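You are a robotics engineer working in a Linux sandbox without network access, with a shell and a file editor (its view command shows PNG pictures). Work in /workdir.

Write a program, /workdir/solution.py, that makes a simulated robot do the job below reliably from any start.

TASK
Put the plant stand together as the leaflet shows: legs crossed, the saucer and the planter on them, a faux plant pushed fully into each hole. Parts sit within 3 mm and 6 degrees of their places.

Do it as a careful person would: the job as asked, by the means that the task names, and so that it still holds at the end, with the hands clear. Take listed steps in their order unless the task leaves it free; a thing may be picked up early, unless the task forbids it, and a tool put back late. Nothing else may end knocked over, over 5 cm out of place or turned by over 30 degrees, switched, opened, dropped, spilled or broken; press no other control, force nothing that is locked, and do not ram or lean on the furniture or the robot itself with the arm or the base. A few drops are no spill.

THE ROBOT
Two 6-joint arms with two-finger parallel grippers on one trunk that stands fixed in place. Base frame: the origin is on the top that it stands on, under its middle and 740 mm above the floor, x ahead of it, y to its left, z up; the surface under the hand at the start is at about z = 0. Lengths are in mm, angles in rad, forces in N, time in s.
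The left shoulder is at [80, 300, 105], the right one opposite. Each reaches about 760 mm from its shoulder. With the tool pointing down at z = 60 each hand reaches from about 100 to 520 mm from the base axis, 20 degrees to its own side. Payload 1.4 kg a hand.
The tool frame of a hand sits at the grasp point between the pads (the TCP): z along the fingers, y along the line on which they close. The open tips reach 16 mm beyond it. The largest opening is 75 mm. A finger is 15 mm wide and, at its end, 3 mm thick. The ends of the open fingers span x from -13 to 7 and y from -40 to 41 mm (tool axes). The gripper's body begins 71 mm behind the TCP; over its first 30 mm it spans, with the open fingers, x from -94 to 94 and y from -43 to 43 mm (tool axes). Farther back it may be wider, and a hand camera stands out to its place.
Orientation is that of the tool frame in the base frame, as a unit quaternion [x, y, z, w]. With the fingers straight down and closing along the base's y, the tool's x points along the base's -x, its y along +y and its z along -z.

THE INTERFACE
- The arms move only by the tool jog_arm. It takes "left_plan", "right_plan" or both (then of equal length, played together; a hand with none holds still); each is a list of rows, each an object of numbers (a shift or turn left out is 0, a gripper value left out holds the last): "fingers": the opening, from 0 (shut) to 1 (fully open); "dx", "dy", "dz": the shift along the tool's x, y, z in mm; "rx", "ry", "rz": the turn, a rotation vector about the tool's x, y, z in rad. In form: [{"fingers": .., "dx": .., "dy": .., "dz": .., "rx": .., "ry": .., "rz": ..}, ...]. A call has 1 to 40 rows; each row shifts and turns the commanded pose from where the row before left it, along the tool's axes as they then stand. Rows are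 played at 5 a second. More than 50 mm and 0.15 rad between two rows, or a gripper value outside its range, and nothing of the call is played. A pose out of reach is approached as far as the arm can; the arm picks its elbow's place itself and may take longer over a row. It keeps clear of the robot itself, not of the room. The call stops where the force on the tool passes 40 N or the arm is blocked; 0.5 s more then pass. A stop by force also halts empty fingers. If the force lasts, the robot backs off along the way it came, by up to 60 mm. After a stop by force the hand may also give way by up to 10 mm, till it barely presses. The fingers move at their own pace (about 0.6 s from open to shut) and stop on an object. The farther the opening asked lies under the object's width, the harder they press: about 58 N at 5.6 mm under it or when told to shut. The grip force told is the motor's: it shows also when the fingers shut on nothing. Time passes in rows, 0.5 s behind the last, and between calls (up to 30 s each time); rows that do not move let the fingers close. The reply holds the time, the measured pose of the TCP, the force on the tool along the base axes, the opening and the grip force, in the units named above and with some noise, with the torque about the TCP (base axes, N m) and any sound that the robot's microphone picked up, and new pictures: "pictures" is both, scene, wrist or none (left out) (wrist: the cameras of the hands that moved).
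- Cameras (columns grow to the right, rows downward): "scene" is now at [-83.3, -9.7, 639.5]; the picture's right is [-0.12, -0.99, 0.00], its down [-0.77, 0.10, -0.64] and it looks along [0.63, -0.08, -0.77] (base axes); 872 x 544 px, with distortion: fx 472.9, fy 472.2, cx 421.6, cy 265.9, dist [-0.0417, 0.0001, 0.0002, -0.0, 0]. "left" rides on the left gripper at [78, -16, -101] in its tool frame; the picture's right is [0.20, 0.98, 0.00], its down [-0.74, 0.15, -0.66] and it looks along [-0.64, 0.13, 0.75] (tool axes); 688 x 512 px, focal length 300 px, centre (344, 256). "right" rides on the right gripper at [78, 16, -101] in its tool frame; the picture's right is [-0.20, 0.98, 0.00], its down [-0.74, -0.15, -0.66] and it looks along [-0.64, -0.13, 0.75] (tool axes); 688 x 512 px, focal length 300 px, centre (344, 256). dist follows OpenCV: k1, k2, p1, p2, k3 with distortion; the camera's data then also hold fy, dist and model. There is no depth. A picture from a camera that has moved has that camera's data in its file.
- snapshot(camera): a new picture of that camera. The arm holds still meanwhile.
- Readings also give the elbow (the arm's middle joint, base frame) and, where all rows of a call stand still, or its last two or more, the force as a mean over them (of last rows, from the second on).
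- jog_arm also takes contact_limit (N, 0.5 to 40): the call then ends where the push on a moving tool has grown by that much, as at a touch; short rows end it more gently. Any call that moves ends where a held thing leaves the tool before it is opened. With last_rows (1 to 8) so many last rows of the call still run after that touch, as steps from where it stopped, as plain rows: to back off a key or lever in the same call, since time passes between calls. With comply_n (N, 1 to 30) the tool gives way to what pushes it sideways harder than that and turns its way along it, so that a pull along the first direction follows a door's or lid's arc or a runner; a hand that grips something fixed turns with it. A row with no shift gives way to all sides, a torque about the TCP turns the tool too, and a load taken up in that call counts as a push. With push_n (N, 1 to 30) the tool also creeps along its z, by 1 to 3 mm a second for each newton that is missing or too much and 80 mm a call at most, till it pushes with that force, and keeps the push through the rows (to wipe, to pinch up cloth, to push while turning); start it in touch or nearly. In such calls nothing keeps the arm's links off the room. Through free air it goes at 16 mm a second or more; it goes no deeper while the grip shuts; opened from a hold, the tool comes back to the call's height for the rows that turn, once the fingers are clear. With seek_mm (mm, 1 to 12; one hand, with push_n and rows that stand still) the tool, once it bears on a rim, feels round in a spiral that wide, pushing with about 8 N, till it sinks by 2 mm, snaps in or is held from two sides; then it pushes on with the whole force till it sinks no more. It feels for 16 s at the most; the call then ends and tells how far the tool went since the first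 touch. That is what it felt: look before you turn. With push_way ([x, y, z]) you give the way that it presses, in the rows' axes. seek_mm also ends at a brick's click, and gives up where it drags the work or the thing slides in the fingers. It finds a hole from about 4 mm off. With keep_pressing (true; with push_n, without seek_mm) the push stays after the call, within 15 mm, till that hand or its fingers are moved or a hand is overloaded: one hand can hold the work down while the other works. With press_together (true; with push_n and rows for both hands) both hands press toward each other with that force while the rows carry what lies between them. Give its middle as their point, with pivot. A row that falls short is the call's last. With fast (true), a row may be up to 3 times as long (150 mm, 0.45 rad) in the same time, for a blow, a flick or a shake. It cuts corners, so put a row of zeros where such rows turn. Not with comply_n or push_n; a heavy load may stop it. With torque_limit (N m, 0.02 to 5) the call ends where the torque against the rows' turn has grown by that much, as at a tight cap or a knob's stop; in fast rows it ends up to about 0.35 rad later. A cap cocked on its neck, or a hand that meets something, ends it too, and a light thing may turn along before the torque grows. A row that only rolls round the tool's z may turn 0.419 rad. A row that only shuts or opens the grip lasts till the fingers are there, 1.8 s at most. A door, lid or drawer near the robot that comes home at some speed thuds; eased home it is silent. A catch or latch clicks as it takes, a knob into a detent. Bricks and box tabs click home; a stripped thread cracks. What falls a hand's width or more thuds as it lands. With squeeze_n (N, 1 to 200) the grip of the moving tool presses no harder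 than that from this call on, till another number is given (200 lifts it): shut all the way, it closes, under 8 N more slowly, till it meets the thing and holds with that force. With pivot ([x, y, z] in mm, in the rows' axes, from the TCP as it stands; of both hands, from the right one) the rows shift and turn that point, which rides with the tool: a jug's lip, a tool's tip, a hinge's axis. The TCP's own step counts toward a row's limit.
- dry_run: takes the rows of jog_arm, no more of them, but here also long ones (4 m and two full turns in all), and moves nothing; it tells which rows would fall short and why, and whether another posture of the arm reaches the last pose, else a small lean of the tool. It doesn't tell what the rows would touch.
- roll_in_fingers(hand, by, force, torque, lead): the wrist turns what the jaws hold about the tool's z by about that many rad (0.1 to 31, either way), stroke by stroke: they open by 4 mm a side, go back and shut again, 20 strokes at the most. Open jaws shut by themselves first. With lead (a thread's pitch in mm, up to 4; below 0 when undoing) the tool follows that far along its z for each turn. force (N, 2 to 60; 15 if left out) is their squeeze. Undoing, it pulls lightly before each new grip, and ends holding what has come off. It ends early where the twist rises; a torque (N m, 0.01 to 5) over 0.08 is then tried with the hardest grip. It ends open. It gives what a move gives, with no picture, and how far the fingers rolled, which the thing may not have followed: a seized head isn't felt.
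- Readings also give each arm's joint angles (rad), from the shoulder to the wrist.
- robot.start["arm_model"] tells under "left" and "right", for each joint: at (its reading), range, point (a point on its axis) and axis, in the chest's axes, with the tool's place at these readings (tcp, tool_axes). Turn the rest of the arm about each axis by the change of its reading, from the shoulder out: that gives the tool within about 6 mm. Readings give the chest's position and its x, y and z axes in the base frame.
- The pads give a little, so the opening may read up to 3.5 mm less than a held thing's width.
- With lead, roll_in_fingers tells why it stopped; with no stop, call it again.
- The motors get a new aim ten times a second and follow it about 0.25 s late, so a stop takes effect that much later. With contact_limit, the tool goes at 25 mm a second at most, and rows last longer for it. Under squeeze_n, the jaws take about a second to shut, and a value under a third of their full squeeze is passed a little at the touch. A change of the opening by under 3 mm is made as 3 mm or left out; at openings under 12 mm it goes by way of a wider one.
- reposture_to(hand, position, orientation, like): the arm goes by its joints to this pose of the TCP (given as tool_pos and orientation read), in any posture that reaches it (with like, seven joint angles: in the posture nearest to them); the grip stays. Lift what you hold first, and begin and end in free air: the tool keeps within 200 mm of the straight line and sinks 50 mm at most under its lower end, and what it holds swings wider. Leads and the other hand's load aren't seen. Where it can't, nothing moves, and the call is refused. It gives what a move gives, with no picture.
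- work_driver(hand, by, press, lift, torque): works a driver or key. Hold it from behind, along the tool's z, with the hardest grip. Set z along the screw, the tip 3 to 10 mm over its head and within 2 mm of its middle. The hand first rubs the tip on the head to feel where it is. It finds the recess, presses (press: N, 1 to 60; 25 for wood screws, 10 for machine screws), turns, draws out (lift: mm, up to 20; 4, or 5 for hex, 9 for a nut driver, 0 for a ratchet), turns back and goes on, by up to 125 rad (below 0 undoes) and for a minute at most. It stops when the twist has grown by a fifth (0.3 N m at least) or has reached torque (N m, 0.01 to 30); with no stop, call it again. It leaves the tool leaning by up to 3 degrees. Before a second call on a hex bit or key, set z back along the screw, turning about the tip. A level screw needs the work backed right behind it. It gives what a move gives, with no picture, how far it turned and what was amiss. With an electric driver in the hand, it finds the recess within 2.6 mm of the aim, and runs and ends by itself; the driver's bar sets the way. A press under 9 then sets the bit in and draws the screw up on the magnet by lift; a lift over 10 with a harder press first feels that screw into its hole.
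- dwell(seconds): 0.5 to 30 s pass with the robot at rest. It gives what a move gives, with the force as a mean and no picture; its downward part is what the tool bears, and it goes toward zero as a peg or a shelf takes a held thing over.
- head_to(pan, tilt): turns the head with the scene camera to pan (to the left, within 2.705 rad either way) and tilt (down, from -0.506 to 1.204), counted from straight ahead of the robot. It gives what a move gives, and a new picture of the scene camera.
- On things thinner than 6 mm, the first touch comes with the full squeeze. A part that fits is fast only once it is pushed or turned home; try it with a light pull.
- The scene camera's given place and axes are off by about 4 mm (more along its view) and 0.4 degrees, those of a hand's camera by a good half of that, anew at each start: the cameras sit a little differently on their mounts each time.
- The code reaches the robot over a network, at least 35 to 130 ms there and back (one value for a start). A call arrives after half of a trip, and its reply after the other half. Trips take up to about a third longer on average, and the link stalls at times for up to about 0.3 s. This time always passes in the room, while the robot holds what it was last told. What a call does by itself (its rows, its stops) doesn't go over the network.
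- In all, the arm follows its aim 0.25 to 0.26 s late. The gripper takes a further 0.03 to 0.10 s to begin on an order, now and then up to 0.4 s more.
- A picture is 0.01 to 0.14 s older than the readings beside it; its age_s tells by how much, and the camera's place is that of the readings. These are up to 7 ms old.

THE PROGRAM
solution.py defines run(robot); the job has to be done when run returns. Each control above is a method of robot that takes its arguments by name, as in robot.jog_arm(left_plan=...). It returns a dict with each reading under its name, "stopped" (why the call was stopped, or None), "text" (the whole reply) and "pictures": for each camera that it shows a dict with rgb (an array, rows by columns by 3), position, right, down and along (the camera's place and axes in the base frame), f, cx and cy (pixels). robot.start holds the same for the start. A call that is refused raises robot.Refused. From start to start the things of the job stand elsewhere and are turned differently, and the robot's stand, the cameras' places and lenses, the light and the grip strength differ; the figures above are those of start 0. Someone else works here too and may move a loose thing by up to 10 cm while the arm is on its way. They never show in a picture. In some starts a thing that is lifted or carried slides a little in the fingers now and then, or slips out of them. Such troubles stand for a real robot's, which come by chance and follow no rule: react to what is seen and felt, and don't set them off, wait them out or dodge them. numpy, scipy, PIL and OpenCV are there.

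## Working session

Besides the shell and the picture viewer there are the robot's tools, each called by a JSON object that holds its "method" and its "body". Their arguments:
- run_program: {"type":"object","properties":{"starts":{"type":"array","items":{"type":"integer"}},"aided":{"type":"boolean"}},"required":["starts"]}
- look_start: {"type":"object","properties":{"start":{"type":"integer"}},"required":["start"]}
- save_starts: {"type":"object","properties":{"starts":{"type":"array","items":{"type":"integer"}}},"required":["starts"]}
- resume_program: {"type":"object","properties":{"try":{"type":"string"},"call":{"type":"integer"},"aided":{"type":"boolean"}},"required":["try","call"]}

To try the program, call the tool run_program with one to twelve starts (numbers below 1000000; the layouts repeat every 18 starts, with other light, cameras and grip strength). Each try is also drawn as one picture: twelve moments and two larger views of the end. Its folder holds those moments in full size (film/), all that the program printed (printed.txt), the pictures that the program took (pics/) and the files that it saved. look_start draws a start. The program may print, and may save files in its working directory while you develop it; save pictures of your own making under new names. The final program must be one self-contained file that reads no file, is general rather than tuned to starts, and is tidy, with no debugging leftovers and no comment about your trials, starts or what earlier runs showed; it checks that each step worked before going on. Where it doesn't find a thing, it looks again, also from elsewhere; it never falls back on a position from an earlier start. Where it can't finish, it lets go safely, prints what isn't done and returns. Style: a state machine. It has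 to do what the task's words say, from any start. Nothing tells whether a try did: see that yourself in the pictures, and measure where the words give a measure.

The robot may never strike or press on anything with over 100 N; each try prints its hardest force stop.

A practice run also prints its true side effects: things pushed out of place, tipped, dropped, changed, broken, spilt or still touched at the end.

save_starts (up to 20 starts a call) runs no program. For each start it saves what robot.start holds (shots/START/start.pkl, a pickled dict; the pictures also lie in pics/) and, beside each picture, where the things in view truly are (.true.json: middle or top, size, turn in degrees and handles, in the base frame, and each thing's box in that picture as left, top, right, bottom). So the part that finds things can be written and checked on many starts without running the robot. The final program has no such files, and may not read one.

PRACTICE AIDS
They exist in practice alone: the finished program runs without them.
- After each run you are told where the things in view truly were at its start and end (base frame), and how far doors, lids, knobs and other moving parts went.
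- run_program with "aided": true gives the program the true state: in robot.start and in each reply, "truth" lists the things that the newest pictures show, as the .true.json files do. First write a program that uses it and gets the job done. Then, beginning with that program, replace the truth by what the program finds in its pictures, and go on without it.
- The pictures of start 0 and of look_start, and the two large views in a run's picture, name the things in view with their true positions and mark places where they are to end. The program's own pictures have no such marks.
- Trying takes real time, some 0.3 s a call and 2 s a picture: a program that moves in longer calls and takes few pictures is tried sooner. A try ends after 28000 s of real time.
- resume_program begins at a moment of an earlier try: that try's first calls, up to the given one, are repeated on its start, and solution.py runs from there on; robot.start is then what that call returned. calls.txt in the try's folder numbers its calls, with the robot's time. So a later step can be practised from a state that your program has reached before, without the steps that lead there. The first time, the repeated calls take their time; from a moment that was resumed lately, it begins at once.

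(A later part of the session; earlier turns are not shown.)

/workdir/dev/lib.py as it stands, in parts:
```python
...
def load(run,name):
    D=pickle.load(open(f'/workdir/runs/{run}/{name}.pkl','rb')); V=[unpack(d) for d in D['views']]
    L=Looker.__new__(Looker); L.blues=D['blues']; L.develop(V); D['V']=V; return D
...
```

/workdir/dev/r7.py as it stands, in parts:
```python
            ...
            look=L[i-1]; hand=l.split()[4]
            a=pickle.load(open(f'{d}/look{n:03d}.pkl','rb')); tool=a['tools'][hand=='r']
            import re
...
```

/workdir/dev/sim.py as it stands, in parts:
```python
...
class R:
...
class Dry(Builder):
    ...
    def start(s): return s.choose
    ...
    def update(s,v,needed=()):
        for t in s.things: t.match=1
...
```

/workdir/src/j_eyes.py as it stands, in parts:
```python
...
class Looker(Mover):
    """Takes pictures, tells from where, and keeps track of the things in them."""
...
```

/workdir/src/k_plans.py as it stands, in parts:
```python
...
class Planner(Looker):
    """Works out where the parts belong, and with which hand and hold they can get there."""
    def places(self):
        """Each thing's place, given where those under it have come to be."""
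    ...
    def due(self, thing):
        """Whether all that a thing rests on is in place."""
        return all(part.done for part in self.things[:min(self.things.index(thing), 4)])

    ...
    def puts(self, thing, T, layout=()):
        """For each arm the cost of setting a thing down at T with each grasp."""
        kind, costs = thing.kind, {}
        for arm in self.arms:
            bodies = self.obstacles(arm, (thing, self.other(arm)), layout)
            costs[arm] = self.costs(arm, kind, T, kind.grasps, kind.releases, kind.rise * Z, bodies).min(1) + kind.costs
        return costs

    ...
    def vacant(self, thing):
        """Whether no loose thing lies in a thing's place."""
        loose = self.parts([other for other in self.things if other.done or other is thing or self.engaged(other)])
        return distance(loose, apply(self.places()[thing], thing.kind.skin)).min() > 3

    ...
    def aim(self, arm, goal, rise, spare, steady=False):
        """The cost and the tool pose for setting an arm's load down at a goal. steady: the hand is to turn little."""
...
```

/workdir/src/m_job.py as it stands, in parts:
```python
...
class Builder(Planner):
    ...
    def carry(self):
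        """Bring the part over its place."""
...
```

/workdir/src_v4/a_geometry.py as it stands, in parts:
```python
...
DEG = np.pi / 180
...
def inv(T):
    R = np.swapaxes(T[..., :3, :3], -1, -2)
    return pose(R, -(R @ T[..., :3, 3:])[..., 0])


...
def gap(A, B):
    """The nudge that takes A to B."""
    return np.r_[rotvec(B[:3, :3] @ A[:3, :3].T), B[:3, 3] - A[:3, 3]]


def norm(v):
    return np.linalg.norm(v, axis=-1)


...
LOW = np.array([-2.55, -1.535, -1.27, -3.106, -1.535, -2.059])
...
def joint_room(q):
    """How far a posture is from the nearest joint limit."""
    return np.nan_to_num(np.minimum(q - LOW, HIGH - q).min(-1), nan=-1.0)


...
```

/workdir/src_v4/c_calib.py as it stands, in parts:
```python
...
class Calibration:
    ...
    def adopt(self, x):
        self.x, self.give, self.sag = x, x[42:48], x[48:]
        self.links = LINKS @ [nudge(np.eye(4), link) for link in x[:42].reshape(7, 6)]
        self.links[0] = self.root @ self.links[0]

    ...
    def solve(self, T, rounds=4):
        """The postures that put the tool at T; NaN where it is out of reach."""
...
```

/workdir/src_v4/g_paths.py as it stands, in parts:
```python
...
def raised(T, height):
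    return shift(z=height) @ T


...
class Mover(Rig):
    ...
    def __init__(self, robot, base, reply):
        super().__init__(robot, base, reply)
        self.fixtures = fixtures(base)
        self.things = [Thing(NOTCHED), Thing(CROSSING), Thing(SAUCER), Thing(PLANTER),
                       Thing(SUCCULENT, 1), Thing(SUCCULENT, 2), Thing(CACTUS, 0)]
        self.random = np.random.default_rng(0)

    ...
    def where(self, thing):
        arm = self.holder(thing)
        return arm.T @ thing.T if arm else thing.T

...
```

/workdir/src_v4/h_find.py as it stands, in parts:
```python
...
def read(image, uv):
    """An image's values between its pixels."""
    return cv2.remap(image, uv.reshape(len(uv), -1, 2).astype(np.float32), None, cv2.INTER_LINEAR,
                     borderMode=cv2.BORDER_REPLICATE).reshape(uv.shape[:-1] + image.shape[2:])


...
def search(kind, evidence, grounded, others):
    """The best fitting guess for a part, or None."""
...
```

```bash
cd /workdir/dev; cat > r8.py <<'EOF'
import glob,re,sys,numpy as np
rows=[]
for d in sorted(glob.glob('/workdir/runs/028_start*')+glob.glob('/workdir/runs/029_start*')+glob.glob('/workdir/runs/03*_start*')):
    try: L=open(d+'/log.txt').read().split('\n')
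    except OSError: continue
    v=lambda l:np.array(re.search(r'\[([^\]]*)\]',l).group(1).split(),float)
    out=[]
    for i,l in enumerate(L):
        if l.startswith('release') and l.split()[3] in('succ','cact'):
            a=next(v(x) for x in L[i::-1] if x.startswith('  offset')); b=next((v(x) for x in L[i:i+4] if x.startswith('  offset')),None)
            if b is not None: out.append(f'{l.split()[3][0]}{l.split()[4]} {np.linalg.norm(a):.1f}>{np.linalg.norm(b):.1f} d{np.linalg.norm(a-b):.1f}')
    print(d[-11:],' | '.join(out))
EOF
python r8.py; grep -n "" ../runs/030_start72/log.txt | grep -B12 -A8 "out of reach')" | cut -c1-330; grep -B10 -A12 "does not get to the" ../runs/030_start73/log.txt | cut -c1-200
```

```text
028_start47 sl 0.8>0.9 d0.1 | sl 0.3>0.4 d0.2 | cl 1.0>1.1 d0.1
028_start48 sl 1.0>1.1 d0.1 | sr 1.1>1.1 d0.0 | cr 1.1>0.9 d0.3
028_start50 sl 0.5>0.6 d0.1 | sr 0.4>1.1 d0.8 | cl 1.1>1.6 d0.5
028_start52 sl 0.5>0.4 d0.1 | sr 1.2>1.3 d0.3 | cl 0.8>0.3 d0.6
028_start55 sl 0.2>0.3 d0.4 | sr 0.4>0.3 d0.4 | cl 0.4>0.4 d0.1
028_start56 sl 0.3>0.3 d0.1 | sr 0.2>0.1 d0.1 | cl 0.9>0.8 d0.2
028_start57 sl 1.0>1.0 d0.1 | sr 1.1>1.1 d0.1 | cl 0.9>0.8 d0.2
028_start58 sl 0.4>0.4 d0.1 | sr 0.3>0.1 d0.4 | cl 0.6>0.4 d0.4
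029_start59 sl 0.7>0.6 d0.1 | sr 0.5>0.6 d0.1 | cl 0.6>0.8 d0.2
029_start60 sl 0.3>0.4 d0.4 | sr 0.6>0.5 d0.1 | cr 0.5>0.4 d0.1
029_start61 sl 0.9>1.0 d0.2 | sr 0.6>0.8 d0.2 | cr 0.4>0.5 d0.2
029_start62 sl 0.6>0.8 d0.2 | sr 1.2>1.1 d0.4 | cl 0.9>0.9 d0.1
029_start63 sl 0.9>1.0 d0.1 | sr 1.0>1.1 d0.1 | cr 0.5>1.0 d0.6
029_start64 sr 0.8>0.8 d0.1 | sl 0.3>0.2 d0.1 | cr 0.6>0.6 d0.1
029_start65 sl 1.0>1.0 d0.0 | sr 1.1>1.1 d0.1 | cr 0.5>0.4 d0.8
029_start66 sl 0.5>0.7 d0.2 | sr 0.7>1.0 d0.3 | cr 0.8>1.1 d0.3
029_start67 sl 0.7>1.1 d0.4 | sr 0.6>0.6 d0.1 | cr 0.7>0.7 d0.1
029_start68 sl 0.3>0.1 d0.2 | sr 0.8>0.9 d0.4 | cl 0.8>1.0 d0.2
030_start69 sl 0.3>0.2 d0.1 | sr 1.2>1.3 d0.2 | cl 1.4>1.5 d0.1
030_start70 sl 1.2>1.2 d0.1 | sr 0.4>0.3 d0.1 | cl 1.1>1.2 d0.1
030_start71 sl 0.6>0.7 d0.2 | sr 1.1>1.2 d0.4 | cl 0.6>0.7 d0.1
030_start72 sl 1.0>1.1 d0.1 | sr 1.0>1.0 d0.1 | cr 1.0>1.2 d0.2
030_start73 sl 0.9>1.1 d0.1 | sr 0.5>0.7 d0.2 | cl 0.4>0.6 d0.4
030_start74 sl 1.3>1.2 d0.1 | cl 0.2>0.1 d0.4 | sr 0.5>2.3 d2.2
030_start75 sl 1.0>1.0 d0.0 | sr 0.4>0.4 d0.3 | cl 0.7>0.4 d0.3
030_start76 sl 0.6>0.6 d0.2 | sr 0.8>1.1 d0.5 | cl 0.1>0.2 d0.1
030_start77 sl 1.0>0.9 d0.1 | sr 0.3>0.4 d0.2 | cl 0.5>0.6 d0.1
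030_start83 sl 0.6>0.5 d0.1 | sr 0.9>1.2 d0.3 | cr 1.0>0.9 d0.4
101:seat 450s call211 plan l w3.7 [0.5 0.4 0.6]
102:  look33 call213 lrs 90 79 66 83 77 86 33 plan [ -0.6  -0.9 110.9] t0.6 | sauc [-0.6 -1.4 74.6] t0.1
103:  offset [0.2 0.3]
104:release 451s call213 plan l w3.7 [0.4 0.4 0.7]
105:  look34 call218 lrs 86 74 71 86 79 82 29 plan [ -0.7  -0.6 111.1] t0.4 | sauc [-0.9 -0.8 74.8] t0.2
106:  offset [0.  0.6]
107:choose 462s call218 plan l w21.7 [0.6 0.6 0.5]
108:approach 462s call218 succ l w21.7 
109:  look35 call223 ls 0 0 0 0 82 83 0 succ [-242.8 -203.9   23.2] t1.3
110:  look36 call226 ls 0 0 0 0 81 86 0 succ [-243.5 -203.4   23. ] t1.1
111:  settle [ 1.2  0.5  0.3 -3.9  4.2 -6. ] 4 [ 0.3 -1.4  0.6 -0.2  0.1 -1.2]
112:   REPLY 233 ['clock: 492.0', "left hand out of reach, approached as far as the arm can: row 1 (row 1: the arm would meet the robot's body; short by 3.0 mm and 0.017 rad)", "left joints allow a turn about the tool's z of: [1.222, 0.0]"]
113:  TROUBLE Trouble('the left arm was stopped: out of reach')
114:recover 492s call233 succ l w61.7 
115:choose 498s call236 succ l w61.7 [322.  122.1   1.5]
116:approach 498s call236 succ l w61.7 
117:  look37 call240 ls 0 0 0 0 77 88 0 succ [-243.1 -203.5   22.9] t0.9
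118:   REPLY 241 ['clock: 507.3', "left hand out of reach, approached as far as the arm can: row 6 (row 6: the arm would meet the robot's body; short by 7.0 mm and 0.0 rad)", "left joints allow a turn about the tool's z of: [1.92, -2.269]"]
119:  TROUBLE Trouble('the left arm was stopped: out of reach')
120:recover 507s call241 succ l w61.7 
121:choose 513s call244 succ l w61.7 [321.7 122.3   1.4]
122:approach 513s call244 succ l w61.7 
123:  look38 call248 ls 0 0 0 0 81 66 0 succ [-243.3 -203.9   22.9] t0.9
124:  look39 call251 ls 0 0 0 0 82 78 0 succ [-243.9 -203.9   22.9] t0.9
125:  settle [-0.1 -0.1  0.3  0.3 -0.3  0.4] 0 [-0.1 -0.1  0.3  0.3 -0.3  0.4]
126:  settle [-0.1 -0.1  0.3  1.2 -1.3  0.3] 2 [-0.   0.1 -0.5  0.   0.4  0.4]
127:take_hold 530s call254 succ l w61.7 
centre 548s call259 succ r w41.5 
release 548s call259 succ r w41.5 [0.1 0.4 2.4]
  look43 call264 rls 89 76 64 75 86 82 86 succ [-13.8 -24.7 144.3] t0.2 | plan [  0.9  -0.6 110.4] t0.6
  offset [-0.7 -0.1]
choose 557s call264 succ r w53.5 [0.7 0.3 0.7]
approach 557s call264 cact l w74.8 
  look44 call271 ls 67 33 0 0 0 0 86 cact [ 142.4 -140.7   14.4] t88.8
  look45 call274 ls 37 33 0 0 0 0 86 cact [ 142.5 -140.5   14.1] t88.9
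  settle [ 0.4 -0.2  0.4  2.4  1.9 -1.5] 1 [-0.5  0.6  0.2  0.4 -0.7 -2.1]
  settle [-0.4  0.6  0.3 -0.1  0.8 -4.4] 5 [-0.   1.6  0.2 -1.9  0.7 -4.1]
  TROUBLE Trouble('the hand does not get to the cactus')
recover 594s call281 cact l w47.8 
choose 599s call283 cact l w47.8 [180.9 150.1  88.6]
approach 599s call283 cact l w47.8 
  look46 call287 ls 66 47 0 0 0 0 89 cact [ 141.8 -140.9   13.8] t89.2
  look47 call290 ls 58 52 0 0 0 0 91 cact [ 142.1 -140.9   13.6] t89.3
  settle [-1.3 -2.   0.2  3.1 -4.5 15.2] 3 [ 0.4 -1.   0.2  0.7 -0.3  3.3]
  settle [-0.3 -0.4 -0.1  0.7 -4.1  0.5] 5 [ 0.  -0.7  0.1  0.9 -3.2  0.5]
take_hold 622s call299 cact l w47.5 
decide 628s call301 cact l w28.0 
  look48 call303 ls 53 63 9 0 0 0 89 cact [ 141.8 -140.5   40.1] t88.6
carry 628s call303 cact l w28.0 
  look49 call309 lrs 71 73 64 77 85 85 76 cact [ 24.8   0.8 210.7] t1.0 | plan [  1.   -0.6 110.3] t0.2
```

```bash
cd /workdir/dev; cat lib.py; cat sim.py; grep -B12 -A3 "^park.*succ" ../runs/029_start61/log.txt | cut -c1-200
```

```text
import glob,pickle,sys,time,json,os
for f in sorted(glob.glob('/workdir/src/[a-x]_*.py')): exec(compile(open(f).read(),f,'exec'))
np.set_printoptions(precision=2,suppress=True,linewidth=170)
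def save(a,n='a'): cv2.imwrite(f'/workdir/pics/{n}.png',np.ascontiguousarray(a[...,::-1]) if a.ndim==3 else a)
def truth(n):
    D={}
    for f in sorted(glob.glob(f'/workdir/shots/{n}/pics/*.true.json')):
        for t in json.load(open(f))['things']: D[(t['name'],tuple(t['centre']))]=t
    return list(D.values())
SOLIDS=[s for _,s in LIMBS]+[s for s,_ in hand_bodies('left',10)]
def unpack(d):
    v=View.__new__(View); v.__dict__.update(d); v.size=np.array(v.rgb.shape[1::-1]); v.robot=[(SOLIDS[i],T) for i,T in d['robot']]; return v
def crop(v,P,r,size=300,im=None):
    u,w=v.project(np.array([P],float))[0]; k=r*v.f[0]/apply(inv(v.T),P)[2]; s=size/2/k*(1 if v.camera=='scene' else -1)
    M=np.array([[s,0,size/2-s*u],[0,s,size/2-s*w]]); return cv2.warpAffine(v.rgb if im is None else im,M,(size,size),flags=cv2.INTER_CUBIC),M
def grid(ims,cols):
    ims=list(ims)+[0*ims[0]]*(-len(ims)%cols); return np.vstack([np.hstack(ims[i:i+cols]) for i in range(0,len(ims),cols)])
KINDS={'notched leg frame':(NOTCHED,62.5),'crossing leg frame':(CROSSING,62.5),'gilt saucer':(SAUCER,8),'white planter':(PLANTER,41),'faux cactus':(CACTUS,49),'faux succulent':(SUCCULENT,28.5)}
def from_truth(t,mat):
    kind,h=KINDS[t['name']]; c=np.array(t['centre'])-[mat[0],mat[1],6]
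    T=shift(*c)@turn(2,(t['yaw']+(90 if kind is PLANTER else 0))*DEG)@turn(0,t['tilt']*DEG)@shift(z=-h)
    if not t['tilt'] and T[2,3]<3: T[2,3]=0 if T[2,3]>-3 else -6
    t=Thing(kind); t.T=T; return t
def survey(n,run='020'):
    D=pickle.load(open(f'/workdir/runs/{run}_start{n}/survey.pkl','rb')); T=D['truth']; T=T['things'] if isinstance(T,dict) else T
    mat=[t for t in T if 'board' in t['name']][0]['centre']
    return [unpack(d) for d in D['views']],[from_truth(t,mat) for t in T if t['name'] in KINDS],D['base']
STARTS=[0,2,3,4,5,6,7,8,9,10,12,13]
def prepare(V):
    ref={}
    for v in V:
        C=v.colours(0.8); m=board_pixels(v,5); v.tints=C; v.smooth=cv2.GaussianBlur(v.rgb.astype(np.float32),(0,0),.6)
        v.doubt=spread(.05,.3)
        if m.sum()>1000: ref.setdefault(v.camera,[]).append(np.median(C[m],0))
    for v in V: v.tints=(v.tints-np.r_[np.median(ref[v.camera],0)[:2],np.percentile(v.tints[::4,::4,2],75)]).astype(np.float32)
def show(v,guesses,P,r,size=300,others=()):
    im,M=crop(v,P,r,size); f=lambda p:tuple(int(round(x*16)) for x in M@[*p,1])
    for g in guesses:
        rest=[b for o in guesses if o is not g for b in o.kind.at(o.T)]
        Q,uv,n,sh=outline(g.kind,g.T,v,[*v.robot,*rest,*others])
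        for k in np.unique(sh):
            o,c=colour_edges(v,g.kind.shapes[k][1],uv[sh==k],n[sh==k],3)
            for p,nn,oo,cc in zip(uv[sh==k],n[sh==k],o,c): cv2.circle(im,f(p),14,(255,0,0) if cc<.15 else (255,255,0) if abs(oo)>1 else (0,0,255),-1,cv2.LINE_AA,4)
    return im
def err(kind,A,B):
    d=apply(B,kind.middle)-apply(A,kind.middle); return np.r_[d,wrap(heading(B)-heading(A),2*np.pi/len(kind.turns))/DEG*(len(kind.turns)<4),np.arccos(np.clip(A[:3,2]@B[:3,2],-1,1))/DEG]
def load(run,name):
    D=pickle.load(open(f'/workdir/runs/{run}/{name}.pkl','rb')); V=[unpack(d) for d in D['views']]
    L=Looker.__new__(Looker); L.blues=D['blues']; L.develop(V); D['V']=V; return D
K={k.name:k for k in (NOTCHED,CROSSING,SAUCER,PLANTER,CACTUS,SUCCULENT)}
"""Kinematic dry run of the state machine on the true layouts: ideal arm, perfect sight."""
from lib import *
class R:
    class Refused(Exception): pass
    def dwell(s,**k): return None
class Dry(Builder):
    def __init__(s,n):
        T=truth(n); mat=[t for t in T if 'board' in t['name']][0]['centre']
        st=pickle.load(open(f'/workdir/shots/{n}/start.pkl','rb'))
        Planner.__init__(s,R(),shift(-mat[0],-mat[1],-6),st); s.calibrated=True; s.surveys=s.seatings=0; s.log=[]
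        tr=[from_truth(t,mat) for t in T if t['name'] in KINDS]
        if n==7: t=Thing(SUCCULENT); t.T=shift(-214.6,-251.5,-6); tr.append(t)
        for t in s.things:
            k=[u for u in tr if u.kind is t.kind][0]; tr.remove(k); t.T=k.T
        for a in s.arms: a.read=a.sent=np.array([0.1*SIDE[a.hand],-0.45,-0.1,-0.25,0,0]); a.adrift=False
    def take(s,r): pass
    def start(s): return s.choose
    def follow(s,arm,path,pace,free=True): arm.read=arm.sent=np.array(path[-1])
    def settle(s,arm,goal,point=None,allowed=None,tries=0): arm.read=arm.sent=arm.model.solve(goal); return np.zeros(6)
    def press(s,*a): pass
    def shove(s,*a): pass
    def grip(s,arm,w,f=0): arm.width=w or s.thing.kind.widths[s.hold]
    def look(s,*a): return [View.__new__(View)]
    def update(s,v,needed=()):
        for t in s.things: t.match=1
    def seat(s):
        s.settle(s.arm,s.target()); return s.release
    def approach(s):
        k=s.thing.kind; G=s.where(s.thing)@s.grasp; g=k.grasps[s.hold]
        s.log.append(f'{k.name[:4]}{s.thing.hole if s.thing.hole else ""}:{s.arm.hand[0].upper()} {np.arccos(-g[2,2])/DEG:.0f}/{np.arccos(-G[2,2])/DEG:.0f}'); return super().approach()
    def best_pick(s,*a):
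        r=super().best_pick(*a); s.cost=r[0]; return r
    def take_hold(s): s.log[-1]+=f' c{s.cost:.1f}'; return super().take_hold()
    def park(s): r=super().park(); s.log.append(f'PARK{s.thing.T[:2,3].round()}'); return r
    def offer(s): r=super().offer(); T=s.where(s.thing); s.log.append(f'OFFER{T[:3,3].round()} t{tilt(T)/DEG:.0f}'); return r
    def viewpoint(s,*a):
        r=super().viewpoint(*a)
        if not r: s.log.append('NOVIEW')
        return r
if __name__=='__main__':
  for n in eval(sys.argv[1]):
    t0=time.time(); d=Dry(n); d.run(); print(n,' | '.join(d.log),f'{time.time()-t0:.0f}s',flush=True)
release 445s call198 plan l w3.9 [0.2 0.3 0.7]
  look30 call203 lrs 78 72 52 77 54 84 80 plan [  0.    0.7 111.2] t0.3 | sauc [ 0.   0.5 74.1] t0.5
  offset [0.1 0. ]
choose 456s call203 plan l w22.1 [0.1 0.7 0.5]
approach 456s call203 succ r w74.8 
  look31 call209 rs 67 0 0 0 79 84 0 succ [-214.8 -253.    21.5] t2.4
  look32 call212 rs 67 0 0 0 74 83 0 succ [-214.9 -252.9   21.5] t2.4
  settle [ 0.7  0.6 -0.3 -3.3  3.2  1.3] 1 [-0.3 -0.4 -0.3 -0.4 -0.8 -1.3]
  settle [ 0.1  0.1  0.3 -0.8  1.1  0.4] 2 [ 0.  -0.1  0.3 -0.2  0.7 -0.1]
take_hold 482s call216 succ r w61.9 
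decide 489s call218 succ r w41.9 
  look33 call220 rs 67 0 0 0 82 83 0 succ [-213.6 -253.9   49.2] t1.2
park 489s call220 succ r w41.9 
  settle [-0.1  0.2  0.4 -2.   2.2 -1.8] 2 [-0.   0.   0.2 -1.3  1.1  0. ]
  look34 call231 rs 0 0 0 0 -- 55 0 
  TROUBLE Trouble('the succulent is not where it was')
```

```bash
cd /workdir/dev; export OMP_NUM_THREADS=1 OPENBLAS_NUM_THREADS=1; cat > d1.py <<'EOF'
from sim import *
def replay(run,n,layout):
    D=load(run,f'look{n:03d}'); d=Dry(layout); d.base=D['base']
    st=pickle.load(open(f'/workdir/shots/{layout}/start.pkl','rb')); Planner.__init__(d,R(),D['base'],st)
    for a,T in zip(d.arms,D['tools']): a.read=a.sent=a.model.solve(T); a.adrift=False
    for t,(name,T,done,hand,need) in zip(d.things,D['things']):
        t.T,t.done=T,done
        if hand: a=d.arms[hand=='right']; a.held=t; t.T=inv(a.T)@T; d.arm,d.thing=a,t; t.hold=int(np.argmin([norm(gap(g,inv(t.T))[:3]*0+[0,0,0])+abs(g[2,2]-inv(t.T)[2,2])+abs(g[2,3]-inv(t.T)[2,3])/50 for g in t.kind.grasps]))
    Looker.update(d,D['V'],[d.thing]); return d
if __name__=='__main__':
  for run,n,l in (('029_start61',33,7),('029_start68',42,14)):
    d=replay(run,n,l); t=d.thing; arm=d.arm
    print(run,[(x.kind.name[:4],x.hole,x.done,d.where(x)[:3,3].round()) for x in d.things[3:]],t.hold,t.kind.widths[t.hold],np.arccos(-inv(t.T)[2,2])/DEG)
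    for h in (1,2):
        t.hole=h
        print(h,d.places()[t][:3,3],d.due(t),d.vacant(t),d.aim(arm,d.places()[t],t.kind.rise,-0.4)[0],d.puts(t,d.places()[t])[arm][:15])
EOF
python d1.py; sed -n 28,41p ../src/g_paths.py
```

```text
029_start61 [('plan', None, True, array([ 0.,  1., 70.])), ('succ', 1, False, array([-214., -255.,   21.])), ('succ', 2, np.False_, array([-142., -227.,    0.])), ('cact', 0, np.False_, array([-91., 115.,  12.]))] 5 42 18.3035062812128
1 [-13.89  24.39 116.87] True True inf [inf inf inf inf inf inf inf inf inf inf inf inf inf inf inf]
2 [-13.67 -23.24 116.72] True True 3.8245923859289137 [ inf  inf  inf  inf  inf  inf  inf  inf  inf 0.81 0.97 1.31 1.67 1.98 2.39]
029_start68 [('plan', None, True, array([-0.,  1., 70.])), ('succ', 1, True, array([-15.,  26., 116.])), ('succ', 2, False, array([-112., -389.,   16.])), ('cact', 0, np.False_, array([-10., 159.,  13.]))] 4 42 28.193558343631956
1 [-14.4   24.66 116.25] True True inf [ inf  inf  inf  inf  inf  inf  inf  inf  inf  inf  inf  inf  inf 2.04 1.92]
2 [-13.91 -22.97 116.36] True True 1.699358240533331 [ inf  inf  inf  inf  inf  inf  inf  inf  inf  inf 0.97 1.31 1.67 1.98 2.39]

    def __init__(self, robot, base, reply):
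        super().__init__(robot, base, reply)
        self.fixtures = fixtures(base)
        self.things = [Thing(NOTCHED), Thing(CROSSING), Thing(SAUCER), Thing(PLANTER),
                       Thing(SUCCULENT, 1), Thing(SUCCULENT, 2), Thing(CACTUS, 0)]
        self.random = np.random.default_rng(0)

    def other(self, arm):
        return self.arms[arm is self.arms[0]]

    def holder(self, thing):
        return next((arm for arm in self.arms if arm.held is thing), None)
```

```bash
cd /workdir/dev; cat ../src/c_calib.py; sed -n 140,160p ../src/a_geometry.py; sed -n 64,100p ../src/g_paths.py
```

```text
# ---------------------------------------------------------------- calibration

class Calibration:
    """Where the tool truly is. Learned from the hand camera's poses on the grid.

    The unknowns are a nudge of each link, the share of a joint's lag behind its command that
    is give in its gear, and how far the joints sag under the arm's weight.
    """

    def __init__(self, hand, base):
        self.root = base @ arm_root(hand)
        self.mount = camera_mount(hand)
        links = np.tile(spread(0.5, 0.3), (7, 1))
        links[0], links[6] = spread(1.5, 7), spread(0.2, 0.7)
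        links[np.arange(6), AXES] = 2.5 * DEG
        self.expected = np.r_[np.zeros(42), 0.33, 0.05, 0.03, 0.04, 0.15, 0.11,
                              np.array([0, 0.8, 0.1, 0.3, 0.3, 0]) * DEG]
        self.prior = np.r_[links.ravel(), [0.05] * 6, [0.005] * 6]**-2.0
        self.samples = []
        self.adopt(self.expected)

    def adopt(self, x):
        self.x, self.give, self.sag = x, x[42:48], x[48:]
        self.links = LINKS @ [nudge(np.eye(4), link) for link in x[:42].reshape(7, 6)]
        self.links[0] = self.root @ self.links[0]

    @staticmethod
    def weight(q):
        """The pull of gravity on each joint, roughly and as a share of its most."""
        upper, fore, hand = np.moveaxis(np.cumsum(q[..., 1:4], -1), -1, 0)
        wrist = -np.sin(hand) * np.cos(q[..., 4])
        elbow = 0.75 * np.cos(fore - 0.24) + 0.25 * wrist
        return np.stack([0 * hand, 0.65 * np.sin(upper) + 0.35 * elbow, elbow, wrist,
                         -np.cos(hand) * np.sin(q[..., 4]), 0 * hand], -1)

    def posture(self, read, sent):
        return read - self.give * (sent - read)

    def frames(self, q):
        return chain(q + self.sag * self.weight(q), self.links)

    def tool(self, q):
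        return self.frames(q)[6]

    def solve(self, T, rounds=4):
        """The postures that put the tool at T; NaN where it is out of reach."""
        ideal = inv(self.root) @ T
        for _ in range(rounds):
            q = np.clip(inverse_kinematics(ideal), LOW - 0.2, HIGH + 0.2)
            ideal = chain(q)[6] @ inv(self.tool(q)) @ T
        q = inverse_kinematics(ideal)
        missed = norm(self.tool(q)[..., :3, 3] - T[..., :3, 3]) > 1
        return np.where(missed[..., None], np.nan, q)

    def camera(self, read, sent):
        return self.tool(self.posture(read, sent)) @ self.mount

    def fit(self, level=True):
        """Fit the samples, the newest ones most closely. level: their x and y count too."""
        read, sent, seen, information = map(np.array, zip(*self.samples))
        age = np.minimum(np.arange(len(read))[::-1], 6 * level)
        floor = np.outer(0.25 + age / 8 if level else age + 1, spread(0.08, 0.5))[..., None]**2 * np.eye(6)
        V = np.linalg.inv(np.linalg.inv(information) + floor + np.diag([0, 0, 0, 1e6, 1e6, 0]) * (not level))
        for _ in range(3):
            q = self.posture(read, sent)
            frames = self.frames(q)
            camera = frames[6] @ self.mount
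            error = np.array([gap(a, b) for a, b in zip(camera, seen)])
            J = np.zeros((len(q), 6, 54))
            for i, F in enumerate(frames):
                axes = (F @ turn(AXES[i], -q[:, i]) if i < 6 else F)[:, :3, :3]
                J[:, :3, 6 * i:6 * i + 3] = J[:, 3:, 6 * i + 3:6 * i + 6] = axes
                J[:, 3:, 6 * i:6 * i + 3] = np.cross(axes, camera[:, :3, 3:] - F[:, :3, 3:], axis=1)
            joints = J[..., 6 * np.arange(6) + AXES]
            J[..., 42:48], J[..., 48:] = joints * (read - sent)[:, None], joints * self.weight(q)[:, None]
            misfit = np.einsum('ni,nij,nj->n', error, V, error)
            JV = np.swapaxes(J, 1, 2) @ (V / (1 + misfit / max(30, 3 * np.median(misfit)))[:, None, None])
            self.adopt(self.x + np.linalg.solve((JV @ J).sum(0) + np.diag(self.prior),
                                                (JV @ error[..., None]).sum(0)[:, 0]
                                                - self.prior * (self.x - self.expected)))


    shoulder = np.arctan2(r, z) - np.arccos(np.clip((264**2 + span**2 - 245**2 - 60**2) / (528 * span), -1, 1))
    fore = np.arctan2(60, 245) - np.arctan2(z - 264 * np.cos(shoulder), r - 264 * np.sin(shoulder))
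    return np.stack([yaw, shoulder, fore - shoulder, wrap(pitch - fore + np.pi / 2) - np.pi / 2,
                     np.arcsin(np.clip(-M[..., 1, 2], -1, 1)),
                     np.arctan2(M[..., 1, 0], M[..., 1, 1])], -1)


def joint_room(q):
    """How far a posture is from the nearest joint limit."""
    return np.nan_to_num(np.minimum(q - LOW, HIGH - q).min(-1), nan=-1.0)


def tool_pose(position, azimuth=0.0, lean=0.0, side=0.0, roll=0.0):
    return (pose(None, position) @ turn(2, azimuth) @ turn(1, -np.asarray(lean)) @ turn(0, side)
            @ turn(2, roll) @ DOWN)


    def clearance(self, arm, Q, bodies, width=None, load=None):
        """How near the arm, with the points of a load on its tool, comes to anything in each posture."""
        if not 0 < len(Q) <= 80:
            batches = [Q[k:k + 80] for k in range(0, len(Q), 80)]
            return np.concatenate([[]] + [self.clearance(arm, batch, bodies, width, load) for batch in batches])
        frames = arm.model.frames(Q)
        skin = hand_skin(arm.hand, arm.width if width is None else width)
        hand = apply(frames[6], skin if load is None else np.r_[skin, load])
        limbs = np.concatenate([apply(frames[i], P) for i, P in LIMB_SKINS], 1)
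        upper_arm = [(solid, shift()) for i, solid in LIMBS if i == 1]
        return np.min([distance(bodies, hand).min(1), distance(bodies, limbs).min(1),
                       distance(upper_arm, apply(inv(frames[1]) @ frames[6], skin[::3]), 45.0).min(1) - 20], 0)

    def room(self, arm, Q, bodies):
        """The clearance of the arm as it is now, with what it holds."""
        load = apply(arm.held.T, arm.held.kind.skin) if arm.held else None
        return self.clearance(arm, Q, bodies, load=load)

    def corners(self, arm, goal):
        """Postures straight above both ends of the way to a goal, a little over the higher one."""
        ends = arm.model.tool(np.array([arm.q, goal]))
        rises = ends[:, 2, 3].max() - ends[:, 2, 3]
        return arm.model.solve(np.concatenate([raised(ends, rises + more) for more in (3, 15, 40)]))

    def detours(self, arm, goal, count):
        """Random postures above and beside the direct way to a goal."""
        normal = lambda size: self.random.normal(0, size, count)
        share = self.random.uniform(-0.3, 1.3, (count, 1)).clip(0, 1)
        T = arm.model.tool(arm.q + share * (goal - arm.q))
        loose = arm.held is None or arm.held.kind not in (PLANTER, SAUCER)
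        offset = shift(normal(70), normal(70), abs(normal(110)))
        return arm.model.solve(offset @ pose(None, T[:, :3, 3]) @ turn(2, normal(0.4)) @ pose(T[:, :3, :3])
                               @ turn(1, normal(0.5 if loose else 0.1)))

    def route(self, arm, goal):
        """Postures that lead to a goal posture: a lazily checked roadmap."""
        bodies = self.obstacles(arm)
```

```bash
cd /workdir/dev; export OMP_NUM_THREADS=1 OPENBLAS_NUM_THREADS=1; cat > d2.py <<'EOF'
from d1 import *
rng=np.random.default_rng(1)
for run,n,l in (('029_start61',33,7),('029_start68',42,14)):
    d=replay(run,n,l); t=d.thing; arm=d.arm; t.hole=2; T=arm.T; m=arm.model; out=[]
    for k in range(25):
        m.adopt(m.expected+rng.normal(0,1,54)/np.sqrt(m.prior)); arm.read=arm.sent=m.solve(T,8)
        G=d.places()[t]@t.kind.turns@inv(t.T)
        out.append(f'{d.aim(arm,d.places()[t],t.kind.rise,-0.4)[0]:.1f}/{(joint_room(m.solve(raised(G,45),3))>0.025).sum()}/{(joint_room(m.solve(raised(G,45),12))>0.025).sum()}')
    print(run,*out)
    print(inv(t.T), t.match)
EOF
python d2.py; grep -n "" ../runs/029_start68/log.txt | sed -n '122,134p' | cut -c1-200
```

```text
029_start61 3.8/3/3 3.8/4/4 3.9/5/5 3.9/3/3 3.8/3/3 inf/2/2 3.8/3/3 4.0/4/4 3.8/2/2 3.8/4/4 3.8/5/5 inf/1/1 3.9/3/3 3.9/4/4 inf/1/1 3.8/3/3 3.8/5/5 4.0/2/2 4.0/5/5 3.9/3/3 inf/1/1 inf/1/1 3.8/3/3 3.8/3/3 3.8/5/5
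[[-0.16  0.98 -0.06  0.64]
 [ 0.94  0.17  0.31 -3.16]
 [ 0.31 -0.01 -0.95 44.06]
 [ 0.    0.    0.    1.  ]] 0.8235294117647058
029_start68 1.7/6/6 1.7/5/5 inf/0/0 1.7/5/5 inf/0/0 1.7/5/5 1.8/2/2 1.7/5/5 1.7/6/6 inf/0/0 1.7/4/4 1.7/6/6 1.7/4/4 2.1/1/1 1.7/3/3 1.7/3/3 1.7/6/6 1.7/5/5 1.7/6/6 inf/0/0 1.7/4/4 1.7/4/4 1.7/5/5 inf/0/0 inf/0/0
[[-0.44  0.87  0.23 -1.81]
 [ 0.76  0.5  -0.41  3.1 ]
 [-0.47 -0.   -0.88 46.18]
 [ 0.    0.    0.    1.  ]] 0.8363636363636363
122:choose 521s call252 succ l w53.9 [1.3 0.1 0.6]
123:approach 521s call252 succ r w75.0 
124:  look40 call258 rs 0 0 0 0 0 82 66 succ [-112.6 -388.    23. ] t1.0
125:  look41 call261 rs 0 0 0 0 0 82 62 succ [-112.9 -388.    22.8] t0.8
126:  settle [ 0.4 -0.2  0.3  0.2  0.5  3.1] 0 [ 0.4 -0.2  0.3  0.2  0.5  3.1]
127:  settle [ 0.4 -0.2  0.3 -2.1  0.3  0.1] 5 [-0.3 -0.4  0.2 -0.1  0.  -0.1]
128:take_hold 549s call267 succ r w62.0 
129:decide 555s call269 succ r w41.6 
130:  look42 call271 rs 0 0 0 0 0 84 59 succ [-112.3 -389.    44.8] t0.6
131:park 556s call271 succ r w41.6 
132:  settle [ 0.2 -0.3  0.5  3.5 -2.1  0.5] 1 [ 0.3  0.3  0.1  0.4 -1.  -0.5]
133:  look43 call280 rs 87 78 55 68 0 -- 69 
134:  TROUBLE Trouble('the succulent is not where it was')
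```

```bash
cd /workdir/dev; export OMP_NUM_THREADS=1 OPENBLAS_NUM_THREADS=1; grep -n "def ramp" -A4 ../src/*.py; python - <<'EOF'
s=open('sim.py').read()
s=s.replace("    def park(s):","""    def carry(s):
        m=s.arm.model; s.log[-1]+=f' e{m.solve(raised(s.goal,s.thing.kind.rise))[2]-LOW[2]:.2f}'; return super().carry()
    def park(s):""").replace("s.log[-1]+=f' c{s.cost:.1f}'","s.log[-1]+=f' c{s.cost:.1f} p{s.arm.model.solve(raised(s.arm.T,s.height))[2]-LOW[2]:.2f}'")
open('sim.py','w').write(s)
EOF
(python sim.py "range(0,18,2)" | grep -v "^The plant" > s0a.txt &  python sim.py "range(1,18,2)" | grep -v "^The plant" > s0b.txt; wait); cat s0a.txt s0b.txt | sort -n
```

```text
../src/h_find.py:10:def ramp(x, low, high):
../src/h_find.py-11-    return np.clip((x - low) / (high - low), 0, 1)
../src/h_find.py-12-
../src/h_find.py-13-
../src/h_find.py-14-def likeness(colour, tints):
0 cact:R 80/10 c9.5 p0.73 | PARK[ -9. 128.] | cros:R 50/50 c0.1 p1.85 e1.20 | sauc:L 20/20 c1.1 p1.80 e0.77 | plan:L 30/30 c1.1 p1.46 e0.62 | succ1:L 30/30 c1.2 p0.78 e0.94 | succ2:R 20/20 c0.9 p1.88 e0.57 | cact:L 50/40 c2.2 p2.14 e0.90 14s
approach: no free way for the left arm
approach: no free way for the right arm
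1 cros:L 60/60 c0.1 p0.99 e1.74 | sauc:L 10/10 c0.8 p2.06 e0.84 | plan:L 20/20 c1.0 p1.18 e0.80 | succ1:L 30/30 c1.0 p0.71 e1.17 | succ2:R 30/30 c1.0 p1.90 e0.35 | cact:R 60/30 c2.0 p1.05 e0.55 8s
2 cact:L 90/0 c9.3 p0.96 | PARK[ 18. 132.] | cros:L 60/60 c0.1 p0.99 e1.74 | sauc:L 10/10 c0.8 p2.05 e0.99 | plan:L 20/20 c1.0 p1.24 e0.80 | succ1:L 20/20 c0.8 p0.92 e0.96 | succ2:R 30/30 c1.0 p1.88 e0.35 | cact:L 100/8 c3.1 p0.94 e2.31 12s
3 cros:L 50/50 c0.1 p0.75 e1.58 | sauc:L 10/10 c1.1 p1.83 e0.99 | plan:L 20/20 c1.0 p1.18 e0.80 | succ1:L 20/20 c0.8 p0.95 e0.96 | succ2:R 30/30 c1.0 p2.03 e0.35 | cact:R 100/14 c4.0 p0.17 e1.54 8s
4 cros:L 50/50 c0.1 p0.75 e1.58 | sauc:L 10/10 c1.1 p1.81 e0.99 | plan:L 20/20 c1.0 p1.20 e0.77 | succ1:R 180/13 c4.9 p2.03 | OFFER[ -60. -151.  234.] t81 | succ1:L 20/61 c4.9 p1.13 e0.96 | succ2:R 30/30 c1.0 p1.80 e0.35 | cact:L 60/30 c1.6 p1.44 e1.19 11s
5 cact:L 90/10 c10.0 p0.80 | PARK[ 53. 140.] | cros:L 40/40 c0.1 p1.12 e1.64 | sauc:L 10/10 c0.8 p2.04 e1.26 | plan:L 20/20 c1.0 p1.07 e1.02 | succ1:R 180/13 c4.9 p1.38 | OFFER[  25. -216.  196.] t85 | succ1:L 20/66 c4.9 p0.96 e1.09 | succ2:R 50/50 c1.7 p2.06 e0.67 | cact:L 40/48 c2.0 p1.87 e1.26 14s
6 cros:L 60/60 c0.1 p0.99 e1.74 | sauc:L 10/10 c1.1 p1.80 e0.99 | plan:L 20/20 c1.1 p1.12 e0.77 | succ1:L 30/30 c1.1 p0.63 e1.17 | succ2:R 30/30 c1.0 p1.92 e0.35 | cact:R 140/50 c5.6 p1.96 | OFFER[-132.  -72.  105.] t80 | cact:L 30/50 c5.6 p1.88 e0.78 15s
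7 cact:R 110/20 c9.7 p1.40 | PARK[-220.   56.] | cros:R 40/40 c0.1 p1.75 e1.41 | sauc:R 10/10 c1.1 p0.88 e0.82 | plan:L 40/40 c1.2 p1.21 e0.56 | succ1:R 10/10 c12.5 p2.03 | PARK[-98. 204.] | succ2:R 20/20 c0.9 p1.98 e0.94 | succ1:L 30/29 c1.0 p1.77 e0.41 | cact:R 50/37 c1.9 p2.01 e1.10 18s
8 cact:R 90/0 c9.3 p0.80 | PARK[125. -38.] | cros:L 60/60 c0.1 p0.64 e1.56 | sauc:L 10/10 c1.1 p1.82 e0.98 | plan:L 20/20 c1.0 p1.19 e0.83 | succ1:R 140/16 c5.7 p1.97 | OFFER[-99. -64. 177.] t70 | succ1:L 20/90 c5.7 p2.22 e1.03 | succ2:R 20/20 c1.0 p1.98 e0.55 | cact:R 50/39 c2.0 p1.34 e0.86 15s
9 cact:R 70/20 c9.7 p0.53 | PARK[115. -39.] | cros:R 40/40 c0.1 p1.75 e1.41 | sauc:R 10/10 c1.1 p1.03 e0.82 | plan:R 30/30 c1.1 p0.36 e1.02 | succ1:L 40/40 c1.6 p0.50 e0.87 | succ2:R 20/20 c0.8 p1.98 e0.94 | cact:R 50/39 c2.1 p1.41 e1.15 13s
10 cros:L 50/50 c0.1 p0.75 e1.58 | sauc:L 10/10 c1.1 p1.81 e0.99 | plan:L 20/20 c1.0 p1.17 e0.80 | succ1:R 160/32 | succ1:R 170/4 c5.3 p1.84 | OFFER[-29. -57. 220.] t84 | succ1:L 20/65 c5.3 p1.29 e0.96 | succ2:R 30/30 c1.1 p1.89 e0.35 | cact:R 60/30 c2.0 p0.44 e0.55 21s
11 cros:R 50/50 c0.1 p1.85 e1.20 | sauc:R 20/20 c0.9 p0.67 e0.73 | plan:L 30/30 c1.1 p1.39 e0.62 | succ1:L 30/30 c1.0 p0.80 e0.94 | succ2:R 20/20 c0.9 p1.92 e0.57 | cact:R 80/14 c2.6 p0.73 e1.24 11s
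12 cact:L 80/10 c9.6 p0.62 | PARK[ 118. -123.] | cros:L 60/60 c0.1 p0.99 e1.74 | sauc:L 10/10 c1.1 p1.83 e0.99 | plan:L 20/20 c1.0 p1.21 e0.77 | succ1:L 30/30 c1.0 p1.21 e1.17 | succ2:R 30/30 c1.0 p1.92 e0.35 | cact:R 60/29 c3.4 p1.11 e0.66 14s
13 cact:L 90/0 c9.3 p1.35 | PARK[-44. 139.] | cros:L 60/60 c0.1 p0.99 e1.74 | sauc:L 10/10 c1.1 p1.80 e0.99 | plan:L 20/20 c1.0 p1.14 e0.80 | succ1:L 20/20 c0.9 p0.78 e0.96 | succ2:R 30/30 c1.0 p1.86 e0.35 | cact:L 50/39 c2.1 p2.15 e1.30 13s
14 cros:L 60/60 c0.1 p0.99 e1.74 | sauc:L 10/10 c1.1 p1.82 e0.99 | plan:L 20/20 c1.0 p0.82 e0.80 | succ1:L 20/20 c0.9 p0.66 e0.96 | succ2:R 30/30 c1.0 p1.96 e0.35 | cact:R 100/14 c4.1 p0.24 e1.54 10s
15 cact:L 90/10 c9.9 p0.37 | PARK[ 19. 184.] | cros:R 50/50 c0.1 p1.76 e0.95 | sauc:L 10/10 c0.8 p2.06 e0.77 | plan:L 30/30 c1.1 p1.39 e0.87 | succ1:L 20/20 c0.9 p0.78 e0.82 | succ2:R 30/30 c1.0 p2.05 e0.71 | cact:L 90/2 c2.7 p0.84 e1.90 13s
16 cact:R 90/0 c9.4 p0.69 | PARK[-188.   18.] | cros:L 50/50 c0.1 p0.75 e1.58 | sauc:L 10/10 c1.1 p1.80 e0.99 | plan:L 20/20 c1.0 p0.71 e0.80 | succ1:L 20/20 c0.9 p1.16 e0.96 | succ2:R 30/30 c1.0 p1.98 e0.35 | cact:L 50/40 | cact:L 70/20 c2.6 p2.02 e1.41 19s
17 cact:L 90/0 c9.3 p0.84 | PARK[  84. -134.] | cros:L 60/60 c0.1 p0.99 e1.74 | sauc:L 10/10 c1.1 p1.76 e0.99 | plan:L 20/20 c1.0 p1.22 e0.80 | succ1:L 30/30 c1.0 p0.46 e1.17 | succ2:R 30/30 c1.0 p1.97 e0.35 | cact:R 140/51 c6.4 p1.55 | OFFER[  29. -253.  149.] t84 | cact:L 30/58 c6.4 p0.47 e0.78 18s
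```

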